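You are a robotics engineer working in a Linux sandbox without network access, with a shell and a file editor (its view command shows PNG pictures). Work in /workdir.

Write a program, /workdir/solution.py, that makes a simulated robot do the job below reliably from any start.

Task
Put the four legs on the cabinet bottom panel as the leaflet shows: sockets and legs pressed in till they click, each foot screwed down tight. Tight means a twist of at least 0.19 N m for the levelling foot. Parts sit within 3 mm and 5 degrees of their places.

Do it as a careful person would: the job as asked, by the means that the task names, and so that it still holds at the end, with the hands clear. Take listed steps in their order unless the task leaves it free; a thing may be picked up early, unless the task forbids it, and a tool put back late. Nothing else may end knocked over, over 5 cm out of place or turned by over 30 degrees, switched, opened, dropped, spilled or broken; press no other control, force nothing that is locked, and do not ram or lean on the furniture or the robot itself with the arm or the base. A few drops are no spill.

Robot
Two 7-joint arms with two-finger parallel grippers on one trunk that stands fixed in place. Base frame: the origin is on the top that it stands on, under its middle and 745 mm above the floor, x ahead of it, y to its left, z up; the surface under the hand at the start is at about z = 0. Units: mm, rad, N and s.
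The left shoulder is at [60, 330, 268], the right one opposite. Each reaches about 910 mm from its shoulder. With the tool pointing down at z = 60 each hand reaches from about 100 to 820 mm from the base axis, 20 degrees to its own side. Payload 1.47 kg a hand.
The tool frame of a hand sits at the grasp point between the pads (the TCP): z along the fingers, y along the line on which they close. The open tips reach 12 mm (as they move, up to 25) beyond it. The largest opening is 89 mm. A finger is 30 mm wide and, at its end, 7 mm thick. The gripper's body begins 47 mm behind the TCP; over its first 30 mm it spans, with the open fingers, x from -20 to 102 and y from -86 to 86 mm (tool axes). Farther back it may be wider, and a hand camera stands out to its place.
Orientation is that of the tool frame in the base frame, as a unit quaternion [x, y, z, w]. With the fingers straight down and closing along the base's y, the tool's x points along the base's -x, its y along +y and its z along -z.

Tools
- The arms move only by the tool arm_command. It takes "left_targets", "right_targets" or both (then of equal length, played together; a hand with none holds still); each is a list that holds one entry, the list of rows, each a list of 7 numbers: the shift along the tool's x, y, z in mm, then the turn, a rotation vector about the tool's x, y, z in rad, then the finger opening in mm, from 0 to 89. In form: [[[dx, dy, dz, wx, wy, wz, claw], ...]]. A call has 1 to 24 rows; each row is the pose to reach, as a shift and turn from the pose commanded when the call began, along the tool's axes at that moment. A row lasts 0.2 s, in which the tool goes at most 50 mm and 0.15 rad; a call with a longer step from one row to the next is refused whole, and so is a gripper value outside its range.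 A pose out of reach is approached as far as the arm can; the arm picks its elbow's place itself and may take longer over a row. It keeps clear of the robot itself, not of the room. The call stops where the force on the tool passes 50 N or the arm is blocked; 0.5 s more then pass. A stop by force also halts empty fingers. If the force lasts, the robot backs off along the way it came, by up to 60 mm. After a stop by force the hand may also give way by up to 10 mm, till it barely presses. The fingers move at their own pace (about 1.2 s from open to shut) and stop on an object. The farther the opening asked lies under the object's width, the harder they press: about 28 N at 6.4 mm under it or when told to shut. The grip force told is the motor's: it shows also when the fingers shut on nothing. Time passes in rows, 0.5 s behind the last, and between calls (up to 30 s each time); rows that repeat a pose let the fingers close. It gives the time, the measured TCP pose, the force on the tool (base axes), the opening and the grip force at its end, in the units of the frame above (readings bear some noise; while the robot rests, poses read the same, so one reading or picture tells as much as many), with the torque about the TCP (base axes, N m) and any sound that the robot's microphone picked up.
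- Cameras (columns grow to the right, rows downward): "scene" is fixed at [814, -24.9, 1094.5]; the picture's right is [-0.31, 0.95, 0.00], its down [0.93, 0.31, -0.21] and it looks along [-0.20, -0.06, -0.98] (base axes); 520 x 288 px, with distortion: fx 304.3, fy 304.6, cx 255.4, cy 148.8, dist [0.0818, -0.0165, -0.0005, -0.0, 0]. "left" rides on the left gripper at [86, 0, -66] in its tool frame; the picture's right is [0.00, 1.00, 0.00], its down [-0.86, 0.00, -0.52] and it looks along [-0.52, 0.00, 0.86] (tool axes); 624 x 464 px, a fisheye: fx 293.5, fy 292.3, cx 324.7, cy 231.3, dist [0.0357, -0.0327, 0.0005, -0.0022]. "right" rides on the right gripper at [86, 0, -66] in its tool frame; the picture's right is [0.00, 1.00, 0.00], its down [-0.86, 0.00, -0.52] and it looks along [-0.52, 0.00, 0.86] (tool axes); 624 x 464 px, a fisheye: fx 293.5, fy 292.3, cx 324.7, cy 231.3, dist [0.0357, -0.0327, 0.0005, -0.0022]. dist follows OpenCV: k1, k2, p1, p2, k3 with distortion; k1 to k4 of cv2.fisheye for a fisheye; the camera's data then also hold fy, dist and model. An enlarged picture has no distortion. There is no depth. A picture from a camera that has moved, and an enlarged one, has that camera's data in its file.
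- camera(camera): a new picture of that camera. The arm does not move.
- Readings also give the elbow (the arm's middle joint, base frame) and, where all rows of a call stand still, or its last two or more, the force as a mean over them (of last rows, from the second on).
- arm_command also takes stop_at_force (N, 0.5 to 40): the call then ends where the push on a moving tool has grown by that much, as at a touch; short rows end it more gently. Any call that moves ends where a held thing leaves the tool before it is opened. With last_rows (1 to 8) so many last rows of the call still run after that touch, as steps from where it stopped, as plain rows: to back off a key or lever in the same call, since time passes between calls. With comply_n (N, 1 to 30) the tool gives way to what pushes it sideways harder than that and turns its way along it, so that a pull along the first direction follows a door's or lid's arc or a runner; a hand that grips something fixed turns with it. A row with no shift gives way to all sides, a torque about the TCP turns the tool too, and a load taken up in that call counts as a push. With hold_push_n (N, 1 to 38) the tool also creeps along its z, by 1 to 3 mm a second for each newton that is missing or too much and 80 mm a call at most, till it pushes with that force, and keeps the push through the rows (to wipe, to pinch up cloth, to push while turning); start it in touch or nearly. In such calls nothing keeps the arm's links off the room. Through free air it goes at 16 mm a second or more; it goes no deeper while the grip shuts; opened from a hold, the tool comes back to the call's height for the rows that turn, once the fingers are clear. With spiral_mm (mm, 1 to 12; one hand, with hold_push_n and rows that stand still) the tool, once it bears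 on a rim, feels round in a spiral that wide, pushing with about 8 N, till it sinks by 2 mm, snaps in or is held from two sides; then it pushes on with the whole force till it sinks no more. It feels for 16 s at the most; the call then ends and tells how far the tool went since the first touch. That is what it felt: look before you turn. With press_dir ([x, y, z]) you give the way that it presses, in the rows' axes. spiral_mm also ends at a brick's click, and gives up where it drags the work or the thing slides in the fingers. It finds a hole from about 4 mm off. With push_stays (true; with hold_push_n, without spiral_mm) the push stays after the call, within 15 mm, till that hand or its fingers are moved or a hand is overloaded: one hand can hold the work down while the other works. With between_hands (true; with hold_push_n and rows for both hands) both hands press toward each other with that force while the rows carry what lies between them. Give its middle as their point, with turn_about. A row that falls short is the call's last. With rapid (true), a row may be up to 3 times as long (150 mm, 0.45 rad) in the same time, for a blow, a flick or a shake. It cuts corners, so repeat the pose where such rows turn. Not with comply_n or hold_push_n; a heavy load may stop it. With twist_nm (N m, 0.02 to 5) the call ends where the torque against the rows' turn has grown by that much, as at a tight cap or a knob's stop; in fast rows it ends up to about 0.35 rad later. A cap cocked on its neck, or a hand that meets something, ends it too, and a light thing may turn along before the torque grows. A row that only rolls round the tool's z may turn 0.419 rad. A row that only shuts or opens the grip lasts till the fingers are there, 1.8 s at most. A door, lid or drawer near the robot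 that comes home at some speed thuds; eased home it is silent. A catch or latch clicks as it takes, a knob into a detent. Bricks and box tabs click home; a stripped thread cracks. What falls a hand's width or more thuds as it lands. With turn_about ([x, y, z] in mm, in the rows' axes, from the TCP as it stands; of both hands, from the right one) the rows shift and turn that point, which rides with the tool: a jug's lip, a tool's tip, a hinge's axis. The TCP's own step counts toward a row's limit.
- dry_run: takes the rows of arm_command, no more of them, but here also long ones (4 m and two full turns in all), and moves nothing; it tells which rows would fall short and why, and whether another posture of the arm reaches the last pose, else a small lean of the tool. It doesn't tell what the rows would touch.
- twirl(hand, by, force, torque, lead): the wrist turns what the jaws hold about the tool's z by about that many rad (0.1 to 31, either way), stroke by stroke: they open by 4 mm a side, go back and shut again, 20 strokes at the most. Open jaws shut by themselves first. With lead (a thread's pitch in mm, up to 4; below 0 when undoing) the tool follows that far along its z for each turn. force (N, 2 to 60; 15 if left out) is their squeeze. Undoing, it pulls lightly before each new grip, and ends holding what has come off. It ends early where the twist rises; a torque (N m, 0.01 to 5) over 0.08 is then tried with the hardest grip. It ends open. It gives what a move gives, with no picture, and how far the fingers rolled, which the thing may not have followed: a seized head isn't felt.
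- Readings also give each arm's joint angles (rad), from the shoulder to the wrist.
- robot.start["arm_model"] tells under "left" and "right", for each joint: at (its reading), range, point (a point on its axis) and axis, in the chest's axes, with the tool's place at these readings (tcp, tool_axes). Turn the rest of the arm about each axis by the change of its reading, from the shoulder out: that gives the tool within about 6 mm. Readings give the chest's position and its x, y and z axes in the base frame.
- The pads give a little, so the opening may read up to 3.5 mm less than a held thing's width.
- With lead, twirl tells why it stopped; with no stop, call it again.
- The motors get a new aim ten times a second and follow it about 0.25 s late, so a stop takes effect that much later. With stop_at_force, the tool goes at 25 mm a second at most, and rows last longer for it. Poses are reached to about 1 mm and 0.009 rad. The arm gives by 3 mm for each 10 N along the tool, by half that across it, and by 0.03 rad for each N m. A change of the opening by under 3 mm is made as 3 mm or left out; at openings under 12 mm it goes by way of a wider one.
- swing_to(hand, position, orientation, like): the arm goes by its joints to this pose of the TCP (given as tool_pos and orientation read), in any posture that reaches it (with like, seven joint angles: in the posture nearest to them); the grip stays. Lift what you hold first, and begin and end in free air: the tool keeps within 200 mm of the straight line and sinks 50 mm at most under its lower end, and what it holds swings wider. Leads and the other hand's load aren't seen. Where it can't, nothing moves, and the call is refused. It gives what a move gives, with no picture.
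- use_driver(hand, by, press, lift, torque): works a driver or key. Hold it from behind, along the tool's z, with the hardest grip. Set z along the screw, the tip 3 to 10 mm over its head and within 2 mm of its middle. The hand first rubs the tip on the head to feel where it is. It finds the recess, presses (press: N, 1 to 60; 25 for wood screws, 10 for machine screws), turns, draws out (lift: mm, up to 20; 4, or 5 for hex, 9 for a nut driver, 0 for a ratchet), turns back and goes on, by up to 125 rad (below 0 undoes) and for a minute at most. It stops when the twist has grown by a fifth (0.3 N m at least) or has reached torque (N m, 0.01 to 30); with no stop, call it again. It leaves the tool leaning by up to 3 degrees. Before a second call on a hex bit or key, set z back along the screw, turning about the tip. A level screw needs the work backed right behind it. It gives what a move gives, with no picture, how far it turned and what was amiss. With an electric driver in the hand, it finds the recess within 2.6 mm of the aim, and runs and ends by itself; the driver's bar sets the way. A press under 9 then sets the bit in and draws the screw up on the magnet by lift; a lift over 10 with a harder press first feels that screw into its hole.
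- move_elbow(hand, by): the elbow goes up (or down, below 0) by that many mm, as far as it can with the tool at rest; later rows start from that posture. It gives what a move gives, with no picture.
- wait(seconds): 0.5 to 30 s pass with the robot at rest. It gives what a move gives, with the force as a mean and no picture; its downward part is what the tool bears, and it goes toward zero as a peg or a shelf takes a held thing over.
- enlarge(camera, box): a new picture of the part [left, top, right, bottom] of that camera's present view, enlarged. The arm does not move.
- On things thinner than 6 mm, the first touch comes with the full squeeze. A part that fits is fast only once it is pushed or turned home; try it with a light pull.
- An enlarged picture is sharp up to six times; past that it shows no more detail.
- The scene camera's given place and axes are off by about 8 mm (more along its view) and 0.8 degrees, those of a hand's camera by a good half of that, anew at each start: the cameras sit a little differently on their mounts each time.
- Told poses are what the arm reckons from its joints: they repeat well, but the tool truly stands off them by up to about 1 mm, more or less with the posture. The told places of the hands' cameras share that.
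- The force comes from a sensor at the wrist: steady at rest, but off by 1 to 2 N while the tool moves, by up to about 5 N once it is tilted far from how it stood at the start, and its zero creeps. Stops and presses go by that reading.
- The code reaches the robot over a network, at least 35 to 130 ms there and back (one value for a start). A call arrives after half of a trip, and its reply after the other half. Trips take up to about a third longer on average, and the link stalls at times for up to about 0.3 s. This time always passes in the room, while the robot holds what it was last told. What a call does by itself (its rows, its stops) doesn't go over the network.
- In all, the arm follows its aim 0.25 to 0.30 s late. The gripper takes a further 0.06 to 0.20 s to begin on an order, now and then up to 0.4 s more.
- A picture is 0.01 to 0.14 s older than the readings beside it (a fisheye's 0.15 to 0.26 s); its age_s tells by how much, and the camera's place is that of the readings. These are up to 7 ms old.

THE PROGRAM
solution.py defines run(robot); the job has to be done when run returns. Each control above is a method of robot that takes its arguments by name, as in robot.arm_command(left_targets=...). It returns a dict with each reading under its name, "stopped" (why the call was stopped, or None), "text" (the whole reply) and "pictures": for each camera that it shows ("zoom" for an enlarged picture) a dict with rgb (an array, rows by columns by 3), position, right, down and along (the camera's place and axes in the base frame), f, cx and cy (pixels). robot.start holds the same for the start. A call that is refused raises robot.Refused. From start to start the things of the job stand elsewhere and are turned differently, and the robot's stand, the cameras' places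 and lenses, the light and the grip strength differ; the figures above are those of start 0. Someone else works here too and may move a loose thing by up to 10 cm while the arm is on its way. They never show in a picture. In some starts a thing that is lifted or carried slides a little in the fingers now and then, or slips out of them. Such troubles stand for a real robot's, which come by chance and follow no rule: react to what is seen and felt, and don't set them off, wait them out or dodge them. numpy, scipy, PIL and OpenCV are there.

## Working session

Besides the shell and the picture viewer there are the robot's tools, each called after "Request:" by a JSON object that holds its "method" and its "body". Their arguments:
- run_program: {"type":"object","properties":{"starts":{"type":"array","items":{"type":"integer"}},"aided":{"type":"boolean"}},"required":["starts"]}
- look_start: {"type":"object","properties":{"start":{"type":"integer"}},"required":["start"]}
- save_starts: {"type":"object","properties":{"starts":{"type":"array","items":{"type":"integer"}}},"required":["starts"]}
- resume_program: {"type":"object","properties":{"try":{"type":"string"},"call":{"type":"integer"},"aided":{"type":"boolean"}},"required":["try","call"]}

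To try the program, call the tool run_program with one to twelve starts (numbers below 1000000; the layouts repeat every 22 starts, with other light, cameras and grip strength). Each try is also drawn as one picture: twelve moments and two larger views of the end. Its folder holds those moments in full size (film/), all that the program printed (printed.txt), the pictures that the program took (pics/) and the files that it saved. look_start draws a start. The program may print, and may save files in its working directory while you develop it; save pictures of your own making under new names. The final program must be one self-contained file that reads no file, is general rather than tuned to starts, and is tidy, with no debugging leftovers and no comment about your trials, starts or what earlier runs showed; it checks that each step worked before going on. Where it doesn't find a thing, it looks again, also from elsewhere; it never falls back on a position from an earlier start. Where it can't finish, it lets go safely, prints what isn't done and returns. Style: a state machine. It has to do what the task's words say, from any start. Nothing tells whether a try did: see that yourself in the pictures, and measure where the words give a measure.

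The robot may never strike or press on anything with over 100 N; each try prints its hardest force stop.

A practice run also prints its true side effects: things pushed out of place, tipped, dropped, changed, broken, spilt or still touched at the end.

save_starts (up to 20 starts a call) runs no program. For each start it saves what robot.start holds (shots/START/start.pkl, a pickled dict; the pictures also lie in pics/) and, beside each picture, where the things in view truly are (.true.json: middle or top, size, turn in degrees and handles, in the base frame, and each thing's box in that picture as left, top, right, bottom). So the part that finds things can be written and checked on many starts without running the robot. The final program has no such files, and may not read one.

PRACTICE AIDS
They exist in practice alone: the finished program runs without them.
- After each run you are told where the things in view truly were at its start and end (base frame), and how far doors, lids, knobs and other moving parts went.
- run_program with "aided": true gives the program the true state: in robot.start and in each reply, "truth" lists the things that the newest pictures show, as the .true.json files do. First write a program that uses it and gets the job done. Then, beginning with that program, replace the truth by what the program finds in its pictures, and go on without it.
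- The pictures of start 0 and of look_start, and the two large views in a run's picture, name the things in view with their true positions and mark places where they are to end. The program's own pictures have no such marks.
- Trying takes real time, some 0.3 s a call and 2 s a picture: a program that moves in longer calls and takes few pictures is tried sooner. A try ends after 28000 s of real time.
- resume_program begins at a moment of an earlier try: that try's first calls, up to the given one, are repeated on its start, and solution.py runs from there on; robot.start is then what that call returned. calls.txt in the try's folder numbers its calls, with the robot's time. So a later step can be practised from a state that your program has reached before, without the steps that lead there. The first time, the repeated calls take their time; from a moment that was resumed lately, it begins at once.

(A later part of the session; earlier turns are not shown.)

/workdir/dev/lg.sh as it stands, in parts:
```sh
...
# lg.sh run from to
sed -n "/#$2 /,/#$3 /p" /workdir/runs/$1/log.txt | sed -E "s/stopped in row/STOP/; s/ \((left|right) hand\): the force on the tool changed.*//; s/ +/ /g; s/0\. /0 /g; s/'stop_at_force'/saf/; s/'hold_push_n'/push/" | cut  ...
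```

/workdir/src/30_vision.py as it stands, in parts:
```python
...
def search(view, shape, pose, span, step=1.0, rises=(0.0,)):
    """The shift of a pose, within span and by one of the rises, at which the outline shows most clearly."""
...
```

```bash
cd /workdir && sed -i 's/; s\/ +\/ \/g;/; s\/ e\\[.*\\]\/\/; s\/ +\/ \/g;/' dev/lg.sh && cat dev/lg.sh && dev/lg.sh 040_start32 86 98 200; echo; dev/lg.sh 040_start32 252 268 200; echo; dev/lg.sh 040_start36 286 298 200
```

```text
#!/bin/bash
# lg.sh run from to
sed -n "/#$2 /,/#$3 /p" /workdir/runs/$1/log.txt | sed -E "s/stopped in row/STOP/; s/ \((left|right) hand\): the force on the tool changed.*//; s/ e\[.*\]//; s/ +/ /g; s/0\. /0 /g; s/'stop_at_force'/saf/; s/'hold_push_n'/push/" | cut -c1-${4:-230}
 #86 111.1 l n3 [ 0.17 -0.35 -87.9 0 0 0 0 ] -> [567.9, 324.0, 171.2] tilt[2 4] F[-0.4, 0.2, 0.0] T[-0.03, -0.06, -0.01] g42.8 j7 0.00 
 #87 113.6 l n9 [-160.86 229.63 -0.04 0 0 0 0 ] -> [405.1, 95.4, 169.8] tilt[2 4] F[-0.6, 0.0, 0.1] T[-0.01, -0.09, 0.01] g42.8 j7 0.57 
 #88 114.7 l n2 [ 0.49 0.21 39.8 0 0 0 0 ] -> [405.7, 95.3, 130.1] tilt[2 4] F[-0.4, 0.4, -0.2] T[-0.06, -0.05, 0.0] g42.8 j7 0.59 
 #89 look 21 left [('leg socket', [405.0, 96.0, 108.0], 90.0, 0)]
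 held moved [-0.85 -0.12 0.49] [0.07 0 0 ] share 0.88
 locate ['HOLE_PAIR'] [405. 94.94 18. ] [-0.33 0 0 ] moved [-0.67 -0.41 0 ] share 1.00
 #90 116.2 l n3 [ 0.09 0.71 63.59 0 0 0 0 ] -> [405.9, 94.9, 67.1] tilt[2 2] F[0.0, 0.0, -0.2] T[0.0, 0.01, 0.0] g42.4 j7 0.63 
PRESS_SOCKET the near left socket
 #91 118.2 l n11 [-0.04 0.04 20.59 0 0 0 0 ] {saf: 4} -> [406.2, 94.7, 59.5] tilt[2 4] F[-0.1, 0.3, 0.5] T[-0.01, 0.01, 0.0] g42.4 j7 0.64 STOP 7
 #92 119.8 l n5 [0 0 0 0 0 0 0.] {push: 8, 'comply_n': 1.5} -> [407.0, 94.2, 59.5] tilt[8 4] F[-0.2, 0.9, 7.3] T[0.14, -0.04, 0.01] g42.4 j7 0.65 
 #93 136.7 l n7 [0 0 0 0 0 0 0.] {push: 22, 'spiral_mm': 3} -> [406.9, 96.0, 58.6] tilt[-6 0] F[-3.9, -3.3, 7.7] T[-0.12, 0.12, 0.1] g42.4 j7 0.62 
SETBACK it doesn't go in
RECOVER the near left socket
 #94 138.3 l n1 [ -0.27 0 -45. 0 0 0 0 ] -> [409.0, 98.5, 101.2] tilt[-2 0] F[-0.3, -0.1, -0.1] T[0.0, -0.05, -0.01] g42.4 j7 0.60 
 #95 139.4 l n2 [ -0.06 -0 -28.8 0 0 0 0 ] -> [409.4, 98.5, 130.2] tilt[-4 0] F[-0.1, 0.2, -0.1] T[-0.04, -0.02, 0.0] g42.4 j7 0.58 
AIM the near left socket
 #96 140.5 l n2 [-4.42 3.54 0.22 0 0 0.01 0 ] -> [405.0, 94.3, 129.9] tilt[0 8] F[0.0, 0.4, -0.1] T[-0.06, 0.01, 0.0] g42.4 j7 0.60 
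 #97 look 22 left [('leg socket', [404.0, 95.0, 108.0], 81.0, 3)]
 held moved [ 1.06 -0.23 0.79] [-8.35 3.14 0 ] share 0.87
 locate ['HOLE_PAIR'] [406.17 95.07 18. ] [-0.34 0 0 ] moved [1.18 0.14 0 ] share 1.00
 #98 141.9 l n3 [ 0.92 -0.37 64.19 -0.01 0.06 -0.15 0 ] -> [404.9, 94.7, 65.3] tilt[52 0] F[-0.5, 0.2, 0.0] T[-0.04, -0.07, -0.01] g42.4 j7 0.83 

 #252 363.4 l n3 [ 0.06 -0 -30 0 0 0 0 ] -> [472.1, 232.1, 79.6] tilt[0 0] F[-0.1, -0.2, -0.2] T[0.03, -0.02, 0.01] g55.6 j7 0.24 
AIM the far left foot
 #253 365.0 l n4 [ 0 0 -135.4 0 0 0 0 ] -> [472.0, 231.5, 215.0] tilt[0 0] F[-0.1, -0.2, -0.2] T[0.04, -0.04, -0.01] g55.6 j7 0.21 
 #254 366.9 l n6 [ 95.68 136.03 0 0 0 0 0 ] -> [567.0, 94.9, 214.0] tilt[0 0] F[-0.2, 0.1, -0.4] T[-0.01, -0.04, 0.0] g55.6 j7 0.47 
 #255 look 51 left [('leg socket', [566.0, 95.0, 27.0], 90.0, 0), ('cabinet leg', [566.0, 96.0, 79.0], 90.0, 0), ('levelling foot', [566.0, 95.0, 192.0], 90.0, 0)]
 held moved [-0.87 -0.17 -0.17] [0 0 0.] share 0.78
 locate ['LEG'] [565.83 95.94 131. ] [-0.27 0 0 ] moved [-0.75 1.23 0 ] share 0.67
 #256 368.2 l n2 [-0.19 -1.04 32.23 0 0 0 0 ] -> [566.7, 96.4, 182.6] tilt[2 0] F[-0.3, -0.1, -0.1] T[0.02, -0.06, 0.01] g55.2 j7 0.48 
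SET_FOOT the far left foot
 #257 371.5 l n13 [-0.04 0 19.08 0 0 0 0 ] {saf: 2.5} -> [566.8, 96.2, 163.1] tilt[0 0] F[-0.1, 0.2, -0.2] T[-0.03, -0.02, 0.01] g55.2 j7 0.48 
 #258 look 52 left [('leg socket', [566.0, 95.0, 27.0], 90.0, 0), ('cabinet leg', [566.0, 96.0, 79.0], 90.0, 0), ('levelling foot', [566.0, 96.0, 142.0], 97.0, 0)]
 locate ['LEG'] [564.76 95.71 131. ] [-0.27 0 0 ] moved [-1.08 -0.23 0 ] share 0.33
SETBACK the leg isn't under it
RECOVER the far left foot
 #259 373.0 l n3 [ 0 0 -51.9 0 0 0 0 ] -> [566.1, 96.5, 214.6] tilt[0 0] F[-0.1, -0.2, -0.2] T[0.04, -0.02, 0.0] g55.2 j7 0.47 
AIM the far left foot
 #260 look 53 left [('leg socket', [566.0, 95.0, 27.0], 90.0, 0), ('cabinet leg', [566.0, 96.0, 79.0], 90.0, 0), ('levelling foot', [566.0, 96.0, 194.0], 97.0, 0)]
 held moved [ 0.33 -0.15 1.28] [0 0 0.] share 0.81
 locate ['LEG'] [566.17 95.73 131. ] [-0.27 0 0 ] moved [ 0.34 -0.21 0 ] share 0.68
 #261 374.5 l n2 [ 0.74 0.61 34.11 0 0 0 0 ] -> [567.0, 96.2, 180.9] tilt[0 0] F[-0.3, 0.1, 0.1] T[0.0, -0.05, 0.0] g55.2 j7 0.48 
SET_FOOT the far left foot
 #262 377.0 l n13 [ 0 0 18.66 0 0 0 0 ] {saf: 2.5} -> [567.3, 95.6, 171.0] tilt[0 0] F[-1.1, -0.2, 0.3] T[0.07, -0.05, 0.01] g55.2 j7 0.48 STOP 9
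SETBACK its stud doesn't go in
RECOVER the far left foot
 #263 378.4 l n3 [ 0 0 -44. 0 0 0 0.] -> [567.4, 95.2, 215.6] tilt[0 0] F[-0.1, 0.1, -0.2] T[0.0, -0.03, -0.01] g55.2 j7 0.47 
AIM the far left foot
 #264 look 54 left [('leg socket', [566.0, 95.0, 27.0], 90.0, 0), ('cabinet leg', [566.0, 96.0, 79.0], 90.0, 0), ('levelling foot', [566.0, 95.0, 194.0], 97.0, 0)]
 held moved [-0.33 0.1 -0.44] [0 0 0.] share 0.83
 locate ['LEG'] [565.76 95.37 131. ] [-0.27 0 0 ] moved [-0.41 -0.36 0 ] share 0.66
 #265 379.7 l n2 [-0.65 -0.22 34.66 0 0 0 0 ] -> [566.9, 96.0, 180.6] tilt[2 0] F[0.0, 0.1, 0.0] T[0.0, -0.01, 0.0] g55.2 j7 0.48 
 #266 381.2 l n4 [-0.14 0.58 -0.34 0 0 0 0 ] -> [566.7, 95.8, 180.4] tilt[2 0] F[-0.3, 0.1, -0.3] T[-0.02, -0.07, -0.01] g55.2 j7 0.48 
SET_FOOT the far left foot
 #267 383.8 l n12 [-0.04 0 17.71 0 0 0 0 ] {saf: 2.5} -> [566.9, 95.0, 170.7] tilt[0 2] F[-0.3, 0.4, -0.1] T[0.03, -0.03, 0.01] g55.2 j7 0.48 STOP 10
SETBACK its stud doesn't go in
RECOVER the far left foot
 #268 385.1 l n3 [ -0 -0.09 -44.3 0 0 0 0 ] -> [566.2, 94.7, 214.6] tilt[0 0] F[0.0, -0.2, -0.5] T[0.02, -0.01, -0.01] g55.2 j7 0.47 

 #286 390.6 l n2 [ 0 0 0 0 0 0 68.] -> [563.0, 45.1, 148.6] tilt[-6 4] F[0.3, -0.2, 0.1] T[0.03, 0.04, -0.01] g68.5 j7 0.57 
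 #287 look 52 left [('leg socket', [565.0, 45.0, 27.0], 90.0, 0), ('cabinet leg', [565.0, 44.0, 79.0], 63.0, 0), ('levelling foot', [565.0, 44.0, 129.0], 142.0, 0)]
 off centre 0.76
 locate ['FOOT'] [564.63 43.52 150.54] [0 0 0.] moved [ 0.68 -0.87 0.29] share 0.86
 #288 392.1 l n4 [ 0.97 0.61 0 0 0 0 68. ] -> [563.9, 44.2, 148.5] tilt[-6 4] F[0.6, -0.2, 0.2] T[0.03, 0.08, -0.01] g68.5 j7 0.57 
 #289 look 53 left [('leg socket', [565.0, 45.0, 27.0], 90.0, 0), ('cabinet leg', [565.0, 44.0, 79.0], 63.0, 0), ('levelling foot', [565.0, 44.0, 129.0], 142.0, 0)]
 off centre 0.26
 locate ['FOOT'] [564.58 43.48 150.47] [0 0 0.] moved [ 0.63 -0.92 0.22] share 0.83
 #290 393.6 l n4 [ 0.4 0.21 0 0 0 0 68. ] -> [564.8, 43.6, 148.6] tilt[-6 4] F[0.0, 0.3, 0.0] T[-0.04, -0.01, -0.01] g68.5 j7 0.57 
 #291 look 54 left [('leg socket', [565.0, 45.0, 27.0], 90.0, 0), ('cabinet leg', [565.0, 44.0, 79.0], 63.0, 0), ('levelling foot', [565.0, 44.0, 129.0], 142.0, 0)]
 off centre -0.24
 locate ['FOOT'] [564.53 43.38 150.63] [0 0 0.] moved [ 0.58 -1.01 0.38] share 0.81
 #292 395.1 l n4 [-0.17 -0.19 0 0 0 0 68. ] -> [564.1, 43.9, 148.5] tilt[-6 4] F[0.4, 0.1, -0.1] T[-0.02, 0.05, -0.01] g68.5 j7 0.57 
 #293 look 55 left [('leg socket', [565.0, 45.0, 27.0], 90.0, 0), ('cabinet leg', [565.0, 44.0, 79.0], 63.0, 0), ('levelling foot', [565.0, 44.0, 129.0], 142.0, 0)]
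 off centre 0.04
 locate ['FOOT'] [564.63 43.35 150.72] [0 0 0.] moved [ 0.68 -1.05 0.47] share 0.82
 #294 396.6 l n2 [ 0 0 0 0 0 0 60.] -> [564.1, 43.8, 148.6] tilt[-6 4] F[0.1, -0.2, -0.1] T[0.02, 0.0, -0.01] g60.3 j7 0.57 
 #295 397.6 l n2 [ 0 0 0 0 0 0 57.] -> [564.1, 43.8, 148.5] tilt[-6 4] F[0.1, 0.0, 0.0] T[-0.01, 0.01, -0.01] g57.3 j7 0.57 
 #296 398.5 l n2 [ 0 0 0 0 0 0 54.] -> [564.1, 43.7, 148.7] tilt[-6 4] F[0.1, 0.0, 0.2] T[0.01, 0.04, 0.01] g55.2 j7 0.57 
 #297 399.4 l n1 [ 0 0 0 0 0 0.05 54. ] -> [564.2, 43.8, 148.9] tilt[-6 2] F[0.4, -0.7, 0.1] T[0.0, 0.04, 0.0] g54.7 j7 0.52 STOP 1 (left hand): the held thing left the tool; the commanded pose is now
SETBACK STOP 1 (left hand): the held thing left the tool; the commanded pose is now the measured one
RECOVER the far left foot
 #298 400.7 l n2 [ 0 0 0 0 0 0 76.] -> [564.2, 43.8, 148.8] tilt[-6 2] F[0.5, -0.1, 0.2] T[0.01, 0.07, -0.01] g75.6 j7 0.52 
```

```bash
cd /workdir && python3 - <<'EOF'
import re
for r in ('040_start32','040_start34','040_start35','040_start33'):
    L=open(f'/workdir/runs/{r}/log.txt').read().split('\n')
    for i,l in enumerate(L):
        if l.startswith('SET_FOOT'):
            j=i
            while 'held moved' not in L[j]: j-=1
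            tr=re.findall(r"\('(?:cabinet leg|levelling foot)', (\[.*?\]), (\S+), (\d+)",L[j-1])
            p0=re.search(r'-> (\[.*?\]) tilt(\[.*?\]) .*(g\S+)',L[i-1]); p1=re.search(r'#(\d+).*-> (\[.*?\]) tilt(\[.*?\]) (F\[.*?\])',L[i+1])
            print(r[-2:],p1[1],l[13:22],' '.join(f'{a}{b[:-2]}/{c}' for a,b,c in tr).replace('.0',''),re.sub(' +',' ',L[j][16:37]),re.sub(' +',' ',L[j+1][20:36]),p0[1],p0[2],p0[3],'->',p1[2],p1[4],'STOP' if 'stopped' in L[i+1] else '')
EOF
grep -E "look.*cabinet leg.*(5|4)..\.0, 4[45]" runs/040_start36/log.txt | cut -c1-200 | head; dev/lg.sh 040_start36 254 285 170
```

```text
32 257 far left  [566, 96, 79]90/0 [566, 95, 192]90/0 [-0.87 -0.17 -0.17] [ [565.83 95.94 1 [566.7, 96.4, 182.6] [2 0] g55.2 -> [566.8, 96.2, 163.1] F[-0.1, 0.2, -0.2] 
32 262 far left  [566, 96, 79]90/0 [566, 96, 194]97/0 [ 0.33 -0.15 1.28] [ [566.17 95.73 1 [567.0, 96.2, 180.9] [0 0] g55.2 -> [567.3, 95.6, 171.0] F[-1.1, -0.2, 0.3] STOP
32 267 far left  [566, 96, 79]90/0 [566, 95, 194]97/0 [-0.33 0.1 -0.44] [ [565.76 95.37 1 [566.7, 95.8, 180.4] [2 0] g55.2 -> [566.9, 95.0, 170.7] F[-0.3, 0.4, -0.1] STOP
32 275 far left  [566, 96, 79]90/0 [566, 95, 194]97/0 [0.61 0.05 0.39] [0.  [566.37 95.64 1 [567.1, 95.8, 181.1] [0 0] g55.2 -> [567.5, 95.6, 171.2] F[-0.8, 0.3, 0.5] STOP
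32 281 far left  [566, 96, 79]90/0 [566, 96, 194]97/0 [-0.51 -0.35 -0.44] [ [565.78 95.38 1 [567.1, 96.2, 180.4] [0 0] g55.2 -> [566.7, 95.9, 163.3] F[0.1, -0.1, -0.2] 
32 287 far left  [566, 96, 79]90/0 [565, 95, 193]97/0 [0.21 0.14 0.33] [0.  [566.16 95.32 1 [566.7, 95.6, 180.6] [2 0] g55.2 -> [567.4, 95.1, 171.3] F[-0.3, 0.6, 0.4] STOP
32 295 far left  [566, 96, 79]90/0 [567, 95, 194]97/0 [-0.08 0.07 0.06] [ [566.05 95.27 1 [566.7, 95.2, 180.4] [2 0] g55.2 -> [567.2, 95.0, 171.2] F[-0.5, 0.3, 0.3] STOP
32 299 far left  [566, 96, 79]90/0 [566, 95, 193]97/0 [ 0.24 0.18 -0.32] [ [566.36 95.66 1 [567.2, 95.9, 181.3] [0 0] g55.2 -> [567.3, 95.6, 171.0] F[-0.7, 0.3, 0.7] STOP
34 258 far left  [564, 95, 79]90/0 [564, 95, 193]89/0 [ 1.85 -0.88 1.21] [ [563.88 94.85 1 [562.5, 94.8, 180.0] [2 4] g55.6 -> [562.7, 94.6, 162.5] F[0.2, 0.0, -0.2] 
34 263 far left  [564, 95, 79]90/0 [563, 95, 193]90/0 [-0.04 0.17 0.24] [ [563.37 94.99 1 [562.0, 94.9, 180.3] [2 2] g55.6 -> [562.8, 94.6, 170.5] F[1.5, -0.5, -0.9] STOP
34 267 far left  [564, 95, 79]90/0 [563, 96, 193]90/0 [-0.08 0.04 -0.11] [ [562.88 95.02 1 [561.5, 95.2, 179.7] [0 4] g55.6 -> [562.8, 94.6, 171.4] F[1.2, -0.3, -0.8] STOP
34 271 far left  [564, 95, 79]90/0 [563, 96, 193]90/0 [-0.12 -0.11 -0.24] [ [563.61 94.87 1 [562.2, 94.9, 180.2] [2 2] g55.6 -> [562.6, 94.7, 169.2] F[1.5, -0.4, -0.8] STOP
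34 275 far left  [564, 95, 79]90/0 [563, 95, 194]90/0 [-0.12 0.19 0.22] [ [563.65 94.91 1 [562.2, 94.6, 180.0] [2 4] g55.6 -> [562.7, 94.8, 162.8] F[0.4, 0.2, -0.3] 
34 280 far left  [564, 95, 79]90/0 [563, 95, 193]90/0 [ 0.44 -0.08 -0.4 ] [ [563.56 94.61 1 [561.7, 94.7, 180.1] [2 4] g55.6 -> [562.7, 94.8, 169.0] F[1.5, -0.4, -0.9] STOP
34 284 far left  [564, 95, 79]90/0 [562, 94, 193]90/0 [-0.28 -0.19 0.09] [ [563.33 94.67 1 [562.0, 95.0, 180.7] [2 2] g55.6 -> [562.8, 94.7, 168.8] F[1.7, -0.5, -0.9] STOP
34 288 far left  [564, 95, 79]90/0 [563, 96, 194]90/0 [-0.18 -0.15 0.32] [ [563.15 94.67 1 [562.4, 94.9, 180.5] [2 4] g55.6 -> [563.0, 94.8, 162.0] F[0.6, 0.2, -0.3] 
35 248 far left  [565, 195, 79]90/0 [564, 194, 192]90/0 [-1. -0.66 -0.42] [ [564.77 194.88 1 [565.3, 195.7, 181.3] [4 2] g55.6 -> [565.7, 195.2, 162.9] F[0.2, -0.2, -0.5] 
35 253 far left  [565, 195, 79]90/0 [565, 195, 194]90/0 [ 0.21 -0.14 0.13] [ [565.19 194.75 1 [565.7, 195.0, 180.9] [4 2] g55.6 -> [566.0, 195.1, 163.4] F[0.2, -0.1, -0.4] 
35 315 near left [405, 195, 79]90/0 [405, 195, 193]90/0 [-0.25 -0.18 0.36] [ [405.18 194.73 1 [405.3, 194.9, 181.1] [2 4] g55.6 -> [405.9, 194.9, 162.9] F[0.3, -0.1, -0.3] 
35 320 near left [405, 195, 79]90/0 [405, 195, 194]90/0 [-0.14 -0.12 0.39] [ [404.77 194.58 1 [404.4, 195.3, 180.7] [2 4] g55.6 -> [404.9, 195.2, 161.9] F[0.3, -0.3, -0.5] 
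35 325 near left [405, 195, 79]90/0 [404, 195, 194]90/0 [-0.05 0.1 -0.7 ] [ [405.17 194.54 1 [405.2, 195.0, 181.1] [2 4] g55.6 -> [405.0, 195.2, 162.6] F[0.4, -0.3, -0.4] 
35 334 near left [405, 195, 79]90/0 [405, 195, 194]90/0 [ 0.16 -0.23 -0.24] [ [405.37 194.49 1 [406.0, 195.4, 181.5] [2 4] g55.6 -> [405.8, 195.1, 171.3] F[-0.4, -0.7, -0.2] STOP
35 340 near left [405, 195, 79]90/0 [405, 195, 194]90/0 [-0.04 -0.22 0.03] [ [405.17 194.19 1 [404.7, 194.9, 182.2] [2 4] g55.6 -> [405.3, 194.9, 163.0] F[0.4, -0.1, -0.1] 
35 346 near left [405, 195, 79]90/0 [405, 195, 194]90/0 [ 0.06 0.43 -0.23] [ [405.2 194.73 1 [404.9, 195.1, 181.7] [2 4] g55.6 -> [405.4, 194.9, 163.7] F[0.3, -0.2, -0.1] 
35 351 near left [405, 195, 79]90/0 [405, 195, 193]90/0 [-0.14 -0.05 0.36] [ [405.1 194.49 1 [405.3, 194.9, 181.3] [0 4] g55.6 -> [405.1, 195.1, 163.0] F[0.3, 0.0, -0.2] 
35 426 far right [565, -145, 79]90/0 [565, -145, 194]90/0 [-0.32 -0.28 0.14] [ [ 564.48 -145.58 [564.6, -145.0, 180.8] [-2 -4] g55.6 -> [565.1, -144.6, 162.8] F[0.6, 0.3, -0.7] 
35 431 far right [565, -145, 79]90/0 [564, -145, 193]90/0 [0.65 0.4 0.15] [0.  [ 565.41 -145.07 [565.4, -145.0, 181.1] [ 6 -6] g55.6 -> [566.0, -144.7, 170.8] F[0.7, 0.4, -0.9] STOP
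35 435 far right [565, -145, 79]90/0 [565, -145, 194]90/0 [-0.53 -0.26 -0.32] [ [ 564.84 -145.26 [565.3, -145.4, 181.3] [ 6 -2] g55.6 -> [566.0, -145.0, 171.1] F[0.3, 0.1, -1.2] STOP
35 442 far right [565, -145, 79]90/0 [565, -145, 194]90/0 [-0.05 -0.02 0.22] [ [ 564.71 -145.22 [565.4, -144.6, 180.1] [ 6 -2] g55.6 -> [564.9, -144.7, 163.0] F[0.2, -0.2, -0.4] 
35 504 near righ [405, -145, 79]90/0 [404, -145, 193]90/0 [ 0.27 -0.33 0.13] [ [ 404.63 -144.95 [404.1, -144.6, 181.3] [-4  2] g55.6 -> [404.2, -144.9, 163.6] F[0.5, 0.1, -0.6] 
35 509 near righ [405, -145, 79]90/0 [404, -145, 193]90/0 [-0.24 0.33 -0.18] [ [ 404.91 -145.21 [404.6, -145.4, 181.4] [-4  2] g55.6 -> [404.7, -144.6, 162.9] F[0.7, 0.1, -0.2] 
35 514 near righ [405, -145, 79]90/0 [405, -145, 193]90/0 [0.38 0.03 0.77] [0.  [ 404.69 -144.89 [404.1, -145.2, 180.2] [-4  2] g55.6 -> [404.7, -144.5, 162.8] F[0.8, -0.1, -0.5] 
33 256 far left  [564, 195, 79]90/0 [564, 194, 193]90/0 [ 0.07 -0.03 0.99] [ [563.46 194.72 1 [564.1, 195.7, 180.1] [ 6 -4] g55.7 -> [563.9, 195.7, 161.9] F[0.2, 0.2, -0.1] 
33 353 near left [404, 195, 79]90/0 [404, 195, 193]90/1 [ 0.18 -0.44 0.43] [ [403.18 195.12 1 [402.6, 195.2, 180.4] [4 4] g55.7 -> [402.9, 195.3, 162.6] F[0.7, -0.2, -0.2] 
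33 360 near left [404, 195, 79]90/0 [403, 195, 193]90/0 [-0.16 -0.11 -0.05] [ [403.5 194.95 1 [403.5, 195.2, 180.4] [4 4] g55.7 -> [403.4, 195.8, 162.2] F[0.5, -0.4, -0.4] 
33 431 far right [564, -145, 79]90/0 [565, -144, 193]90/1 [-1. -1.33 0.23] [ [ 564.57 -145.61 [565.9, -144.8, 180.8] [ 2 -2] g55.7 -> [566.2, -144.8, 162.7] F[-0.5, -0.6, -1.7] 
33 502 near righ [404, -145, 79]90/0 [403, -146, 192]90/0 [-0.13 -0.79 0.09] [ [ 404.75 -145.53 [404.8, -144.7, 181.7] [2 0] g55.7 -> [405.0, -144.6, 162.6] F[-0.4, -0.6, -1.7] 
  #161 look 34 left [('leg socket', [564.0, 45.0, 27.0], 90.0, 0), ('cabinet leg', [566.0, 45.0, 198.0], 90.0, 0)]
  #169 look 35 left [('leg socket', [564.0, 45.0, 27.0], 90.0, 0), ('cabinet leg', [564.0, 45.0, 79.0], 90.0, 0)]
  #180 look 38 left [('leg socket', [404.0, 45.0, 27.0], 90.0, 0), ('cabinet leg', [403.0, 44.0, 198.0], 90.0, 0)]
  #192 look 39 left [('leg socket', [405.0, 45.0, 27.0], 90.0, 0), ('cabinet leg', [405.0, 45.0, 79.0], 90.0, 0)]
  #247 look 50 left [('leg socket', [565.0, 45.0, 27.0], 90.0, 0), ('cabinet leg', [565.0, 45.0, 79.0], 90.0, 0), ('levelling foot', [564.0, 44.0, 193.0], 90.0, 1)]
  #251 look 51 left [('leg socket', [565.0, 45.0, 27.0], 90.0, 0), ('cabinet leg', [565.0, 45.0, 79.0], 90.0, 0), ('levelling foot', [565.0, 45.0, 140.0], 90.0, 0)]
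  #287 look 52 left [('leg socket', [565.0, 45.0, 27.0], 90.0, 0), ('cabinet leg', [565.0, 44.0, 79.0], 63.0, 0), ('levelling foot', [565.0, 44.0, 129.0], 142.0, 0)]
  #289 look 53 left [('leg socket', [565.0, 45.0, 27.0], 90.0, 0), ('cabinet leg', [565.0, 44.0, 79.0], 63.0, 0), ('levelling foot', [565.0, 44.0, 129.0], 142.0, 0)]
  #291 look 54 left [('leg socket', [565.0, 45.0, 27.0], 90.0, 0), ('cabinet leg', [565.0, 44.0, 79.0], 63.0, 0), ('levelling foot', [565.0, 44.0, 129.0], 142.0, 0)]
  #293 look 55 left [('leg socket', [565.0, 45.0, 27.0], 90.0, 0), ('cabinet leg', [565.0, 44.0, 79.0], 63.0, 0), ('levelling foot', [565.0, 44.0, 129.0], 142.0, 0)]
 #254 326.1 l n5 [ 0 0 0 0 0 -1.77 38. ] -> [565.0, 44.9, 191.6] tilt[-5 -3] F[0.4, 0.2, 0.0] T[-0.02, 0.05, 0.0] g38.4 j7 2.27 
 #255 327.1 l n2 [ 0.23 -1.01 3.86 0 0 0 38. ] -> [563.6, 44.9, 187.6] tilt[-3 0] F[0.2, 0.2, -0.2] T[-0.04, 0.03, 0.0] g38.4 j7 2.27 
 #256 329.1 l n8 [-0 0.02 7.35 0 0 0 38. ] {saf: 2} -> [564.5, 44.6, 183.7] tilt[-3 0] F[-0.2, 0.0, 0.9] T[0.03, 0.02, 0.0] g37.9 j7 2.27 STOP 8
 #257 332.5 l n12 [ 0 0 0 0 0 4.7 38. ] {push: 3.2} -> [564.0, 44.3, 182.3] tilt[-2 4] F[1.4, 0.1, 3.4] T[-0.06, -0.05, 0.02] g38.4 j7 -2.21 
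 #258 333.5 l n2 [ 0.01 0.03 -7. 0 0 0 38. ] -> [563.9, 44.8, 187.3] tilt[-2 4] F[0.4, 0.0, 0.0] T[0.0, 0.05, -0.01] g38.4 j7 -2.21 
 #259 336.4 l n12 [ 0 0 0 0 0 -4.56 38. ] -> [563.9, 44.8, 187.0] tilt[-3 0] F[-0.2, 0.1, -0.1] T[-0.02, -0.03, -0.01] g38.4 j7 2.14 
 #260 338.5 l n8 [-0 0.02 7.7 0 0 0 38. ] {saf: 2} -> [564.6, 44.4, 182.1] tilt[-4 1] F[-0.1, 0.1, 0.8] T[0.0, 0.02, -0.01] g38.4 j7 2.13 STOP 8
 #261 341.9 l n12 [ 0 0 0 0 0 4.7 38. ] {push: 3.2} -> [564.5, 44.8, 180.6] tilt[0 0] F[0.8, 1.4, 2.7] T[0.01, 0.03, 0.02] g38.4 j7 -2.35 
 #262 343.6 l n2 [ 0 0 -7. 0 0 0 38.] -> [564.1, 44.7, 187.5] tilt[-2 0] F[0.1, 0.2, -0.5] T[-0.04, 0.01, -0.01] g38.4 j7 -2.35 
 #263 347.4 l n12 [ 0 0 0 0 0 -4.7 38. ] -> [564.3, 44.9, 186.5] tilt[-3 -3] F[0.4, 0.0, -0.4] T[-0.01, 0.05, -0.01] g38.4 j7 2.13 
 #264 348.8 l n4 [ 0.04 -0.35 1.4 0 0 0 38. ] -> [564.0, 45.1, 185.1] tilt[-3 -3] F[0.6, 0.0, 0.0] T[-0.01, 0.09, 0.0] g38.4 j7 2.13 
 #265 350.8 l n8 [ 0.02 0.02 7.5 0 0 0 38. ] {saf: 2} -> [564.2, 44.8, 180.8] tilt[-3 -3] F[-0.2, 0.3, 0.3] T[-0.01, 0.01, 0.0] g37.9 j7 2.13 STOP 8
 #266 354.1 l n12 [ 0 0 0 0 0 4.7 38. ] {push: 3.2} -> [563.8, 44.4, 178.9] tilt[2 2] F[0.7, 0.6, 3.7] T[-0.09, 0.03, 0.03] g38.4 j7 -2.35 
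 #267 355.1 l n2 [-0.01 0.01 -7. 0 0 0 38. ] -> [563.4, 44.7, 183.8] tilt[-2 4] F[0.2, 0.4, -0.1] T[-0.07, 0.03, -0.01] g38.4 j7 -2.35 
 #268 358.1 l n12 [ 0 0 0 0 0 -4.7 38. ] -> [563.5, 43.8, 184.3] tilt[-3 3] F[-0.2, -0.5, 0.3] T[0.04, -0.01, -0.02] g38.4 j7 2.13 
 #269 359.4 l n4 [ 1.08 0.52 0.9 0 0 0 38. ] -> [564.3, 45.8, 183.6] tilt[-6 0] F[0.2, 0.1, 0.0] T[-0.02, 0.03, -0.01] g38.4 j7 2.12 
 #270 360.8 l n4 [-0.86 -0.4 0.2 0 0 0 38. ] -> [563.9, 45.0, 183.4] tilt[-6 0] F[0.4, 0.3, 0.1] T[-0.04, 0.05, -0.01] g38.4 j7 2.12 
 #271 362.7 l n8 [-0 0.04 7.5 0 0 0 38. ] {saf: 2} -> [564.5, 44.9, 178.9] tilt[-6 0] F[0.6, 0.0, 0.5] T[-0.04, 0.04, -0.01] g38.4 j7 2.12 STOP 6
 #272 366.0 l n12 [ 0 0 0 0 0 4.7 38. ] {push: 3.2} -> [564.6, 44.5, 177.2] tilt[-4 4] F[0.4, 0.1, 2.8] T[-0.07, -0.06, -0.01] g38.4 j7 -2.35 
 #273 367.0 l n2 [ 0.03 0.03 -7. 0 0 0 38. ] -> [563.4, 44.7, 182.7] tilt[-4 4] F[0.2, 0.0, 0.0] T[0.0, 0.03, -0.01] g38.4 j7 -2.35 
 #274 369.9 l n12 [ 0 0 0 0 0 -4.7 38. ] -> [564.1, 44.1, 183.2] tilt[-4 1] F[0.3, -0.3, -0.4] T[0.03, 0.05, -0.01] g38.4 j7 2.13 
 #275 370.9 l n2 [ 0.82 -0.09 1.5 0 0 0 38. ] -> [563.7, 45.1, 181.7] tilt[-4 1] F[0.1, 0.1, 0.1] T[-0.01, 0.01, -0.01] g38.4 j7 2.13 
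 #276 373.0 l n8 [-0.01 0.03 7.5 0 0 0 38. ] {saf: 2} -> [563.8, 45.5, 177.4] tilt[-4 1] F[-0.4, 0.5, 0.6] T[-0.05, 0.0, -0.01] g37.9 j7 2.12 STOP 7
 #277 376.3 l n12 [ 0 0 0 0 0 4.7 38. ] {push: 3.2} -> [563.8, 45.8, 175.5] tilt[0 2] F[0.7, 1.0, 2.7] T[-0.03, 0.05, 0.03] g38.4 j7 -2.35 
 #278 377.3 l n2 [-0 0.01 -7. 0 0 0 38. ] -> [564.1, 45.3, 181.2] tilt[0 2] F[0.4, 0.1, 0.1] T[-0.03, 0.05, -0.01] g38.4 j7 -2.35 
 #279 380.3 l n12 [ 0 0 0 0 0 -4.7 38. ] -> [564.3, 45.8, 181.6] tilt[-4 1] F[0.2, -0.2, 0.2] T[0.01, 0.02, -0.01] g38.4 j7 2.13 
 #280 381.2 l n2 [-0.86 -0.41 1.6 0 0 0 38. ] -> [563.3, 44.3, 180.0] tilt[-4 4] F[0.5, 0.2, 0.0] T[-0.03, 0.07, 0.0] g38.4 j7 2.13 
 #281 383.2 l n8 [-0.03 0.03 7.5 0 0 0 38. ] {saf: 2} -> [563.2, 44.5, 175.7] tilt[-4 4] F[0.0, 0.2, 0.9] T[-0.03, 0.03, -0.01] g38.4 j7 2.13 STOP 7
 #282 385.3 l n7 [ 0 0 0 0 0 2.76 38. ] {push: 3.2} -> [563.3, 44.0, 174.9] tilt[0 4] F[1.4, -0.5, 3.3] T[-0.07, 0.05, 0.01] g38.4 j7 -0.52 
 #283 386.3 l n2 [-0.03 -0.02 -7. 0 0 0 38. ] -> [563.2, 44.4, 180.0] tilt[-6 6] F[0.3, 0.2, 0.0] T[-0.03, 0.05, -0.01] g38.4 j7 -0.51 
TIGHTEN the far left foot
 #284 387.5 l n3 [ 0 0 0 0 0 -1.13 68. ] -> [563.4, 44.0, 180.9] tilt[-4 4] F[0.3, 0.1, -0.3] T[-0.02, 0.05, -0.01] g68.5 j7 0.57 
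 #285 389.7 l n8 [ 0.13 0.13 31.65 0 0 0 68. ] {saf: 3} -> [562.8, 44.9, 148.3] tilt[-6 4] F[0.4, -0.2, 0.0] T[0.03, 0.06, -0.01] g68.5 j7 0.57 
```

```bash
cd /workdir; wc -l src/*; cat src/10_head.py src/20_shapes.py
```

```text
   47 src/10_head.py
   98 src/20_shapes.py
  222 src/30_vision.py
  144 src/40_arm.py
  398 src/50_job.py
  909 total
"""Fits four sockets, four legs and four levelling feet to a cabinet's bottom panel.

Lengths are in mm, angles in rad and forces in N. A pose of a thing is the array
[x, y, z, yaw, pitch, roll] of the middle of its top face in the base frame.
"""
import re
from collections import Counter
from dataclasses import dataclass
from enum import Enum, auto

import cv2
import numpy as np
from scipy import ndimage
from scipy.optimize import least_squares
from scipy.spatial.transform import Rotation

X, Y, Z, YAW, PITCH, ROLL = range(6)
UP = np.array([0.0, 0.0, 1.0])
TOOL_DOWN = np.diag([-1.0, 1.0, -1.0])


def turn(axis, angle):
    return Rotation.from_rotvec(np.asarray(axis, float) * angle).as_matrix()


def wrap(angle, period=2 * np.pi):
    return (angle + period / 2) % period - period / 2


def pose_at(x, y, z, yaw=0.0):
    return np.array([x, y, z, yaw, 0.0, 0.0])


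def axes_of(pose):
    return Rotation.from_euler("ZYX", pose[3:]).as_matrix()


def spot_on(pose, x, y, z):
    """The upright pose at (x, y) in the axes of a board and at height z."""
    spot = pose[:3] + axes_of(pose) @ [x, y, 0.0]
    return pose_at(spot[X], spot[Y], z, pose[YAW])


def apart(a, b):
    return float(np.hypot(a[X] - b[X], a[Y] - b[Y]))


# ---------------------------------------------------------------- shapes

BRIGHTER, DARKER, EITHER = 1, -1, 0   # how the picture changes outward across an edge
NEAR, FAR, ALL = 1, -1, 0             # on which side of a thing an edge shows


def edge_rows(points, outward, tangent, change, side=ALL, weight=1.0):
    """One row for each point of an edge: place, outward, tangent, change, side, weight."""
    count = len(points)
    return np.c_[points, np.broadcast_to(outward, (count, 3)), np.broadcast_to(tangent, (count, 3)),
                 np.tile([change, side, weight], (count, 1))]


def ring(radius, z, change, side=ALL, weight=1.0, x=0.0, y=0.0, count=48):
    angles = np.arange(count) * 2 * np.pi / count
    outward = np.c_[np.cos(angles), np.sin(angles), np.zeros(count)]
    return edge_rows(radius * outward + [x, y, z], outward, np.cross(UP, outward), change, side, weight)


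def border(half_x, half_y, z, change, side=ALL, corner=0.0, count=16):
    """The outline of a rectangle with rounded corners."""
    points, outward = [], []
    half = np.array([half_x, half_y, 0.0])
    for quarter in range(4):
        normal = turn(UP, quarter * np.pi / 2)[:, 0]
        along = np.cross(UP, normal)
        straight = abs(along @ half) - corner
        for share in np.linspace(-0.94, 0.94, count):
            points.append(normal * half + along * share * straight)
            outward.append(normal)
        for angle in np.linspace(0.2, 1.37, 5 if corner else 0):
            slant = np.cos(angle) * normal + np.sin(angle) * along
            points.append((normal + along) * (half - corner) + corner * slant)
            outward.append(slant)
    return edge_rows(np.array(points) + z * UP, outward, np.cross(UP, outward), change, side)


@dataclass
class Shape:
    """The edges of a thing, and the round bodies (radius, low z, high z) that can hide them."""
    parts: list
    bodies: tuple = ()
    flank: int = None
    channel: str = "light"

    def edges(self, eye):
        """The rows of the edges that an eye at this place in the shape's axes sees."""
        rows = np.vstack(self.parts + self.flanks(eye))
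        points, sight = rows[:, :3], eye - rows[:, :3]
        seen = np.sign(np.sum(rows[:, 3:6] * sight, 1)) * rows[:, 10] >= 0
        rise = np.where(np.abs(sight[:, 2]) < 1e-6, 1e-6, sight[:, 2])
        nearest = -np.sum(points[:, :2] * sight[:, :2], 1) / np.sum(sight[:, :2] ** 2 + 1e-9, 1)
        for radius, low, high in self.bodies:
            enter, leave = np.sort([(low - points[:, 2]) / rise, (high - points[:, 2]) / rise], 0)
            enter = np.maximum(enter, 0.0)
            passing = points[:, :2] + sight[:, :2] * np.clip(nearest, enter, leave)[:, None]
            seen &= (leave <= enter) | (np.linalg.norm(passing, axis=1) > radius - 0.3)
        return rows[seen]

    def flanks(self, eye):
        """The lines along which the round bodies stand out from their background."""
        lines = []
        for radius, low, high in self.bodies if self.flank is not None else ():
            distance = np.hypot(eye[0], eye[1])
            if distance < 2 * radius or high - low < 8:
                continue
            heights = np.arange(low + 2, high, 3.0)
            for sign in (1, -1):
                angle = np.arctan2(eye[1], eye[0]) + sign * np.arccos(radius / distance)
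                outward = np.array([np.cos(angle), np.sin(angle), 0.0])
                lines.append(edge_rows(radius * outward + np.outer(heights, UP), outward, UP, self.flank))
        return lines


PANEL_TOP, PANEL_HALF = 18.0, (132.0, 230.0)
HOLDER_TOP, HOLDER_HALF = 22.0, (135.0, 90.0)
CORNER_X, CORNER_Y, PIN_Y, HOLE_RADIUS = 80.0, 170.0, 16.0, 4.8
SLOT_Y = 46.0

PANEL = Shape([border(*PANEL_HALF, 0, DARKER, count=30)])
HOLDER = Shape([border(*HOLDER_HALF, 0, DARKER, FAR), border(*HOLDER_HALF, -HOLDER_TOP, DARKER, NEAR)],
               channel="wood")
BARE_PANEL = Shape([border(*PANEL_HALF, 0, DARKER, FAR, count=30)]
                   + [ring(HOLE_RADIUS, 0, BRIGHTER, x=x, y=y + pin, count=16) for x in (-CORNER_X, CORNER_X)
                      for y in (-CORNER_Y, CORNER_Y) for pin in (-PIN_Y, PIN_Y)])
HOLE_PAIR = Shape([ring(HOLE_RADIUS, 0, BRIGHTER, y=y, count=24) for y in (-PIN_Y, PIN_Y)])
SOCKET = Shape([ring(17.35, 0, BRIGHTER, weight=0.7), ring(16.25, -1.2, BRIGHTER, FAR, 0.7),
                ring(20.5, 0, DARKER, NEAR), ring(21.3, -0.7, EITHER, FAR, 0.5),
                border(26, 28.9, -23, BRIGHTER, FAR, 13, 10), border(25.6, 29.3, -28, BRIGHTER, NEAR, 13, 10)],
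               bodies=((21.5, -23, -2),))
LEG = Shape([ring(17.4, 0, EITHER, weight=1.5), ring(13.2, 0, BRIGHTER, weight=0.6),
             ring(12.2, -1.15, BRIGHTER, FAR, 0.6), ring(20.25, -85, BRIGHTER, NEAR, 0.7)],
            bodies=((17.4, -82, -2), (20.25, -85, -82)), flank=BRIGHTER)
FOOT = Shape([ring(22.15, 0, BRIGHTER, FAR), ring(20.9, -0.6, DARKER, FAR), ring(26.6, 0.35, DARKER, NEAR, 0.7),
              ring(26.95, -0.15, EITHER, FAR, 0.7), ring(27.65, -13.4, EITHER, NEAR, 0.5)],
             bodies=((26.0, -14, -2),))
```

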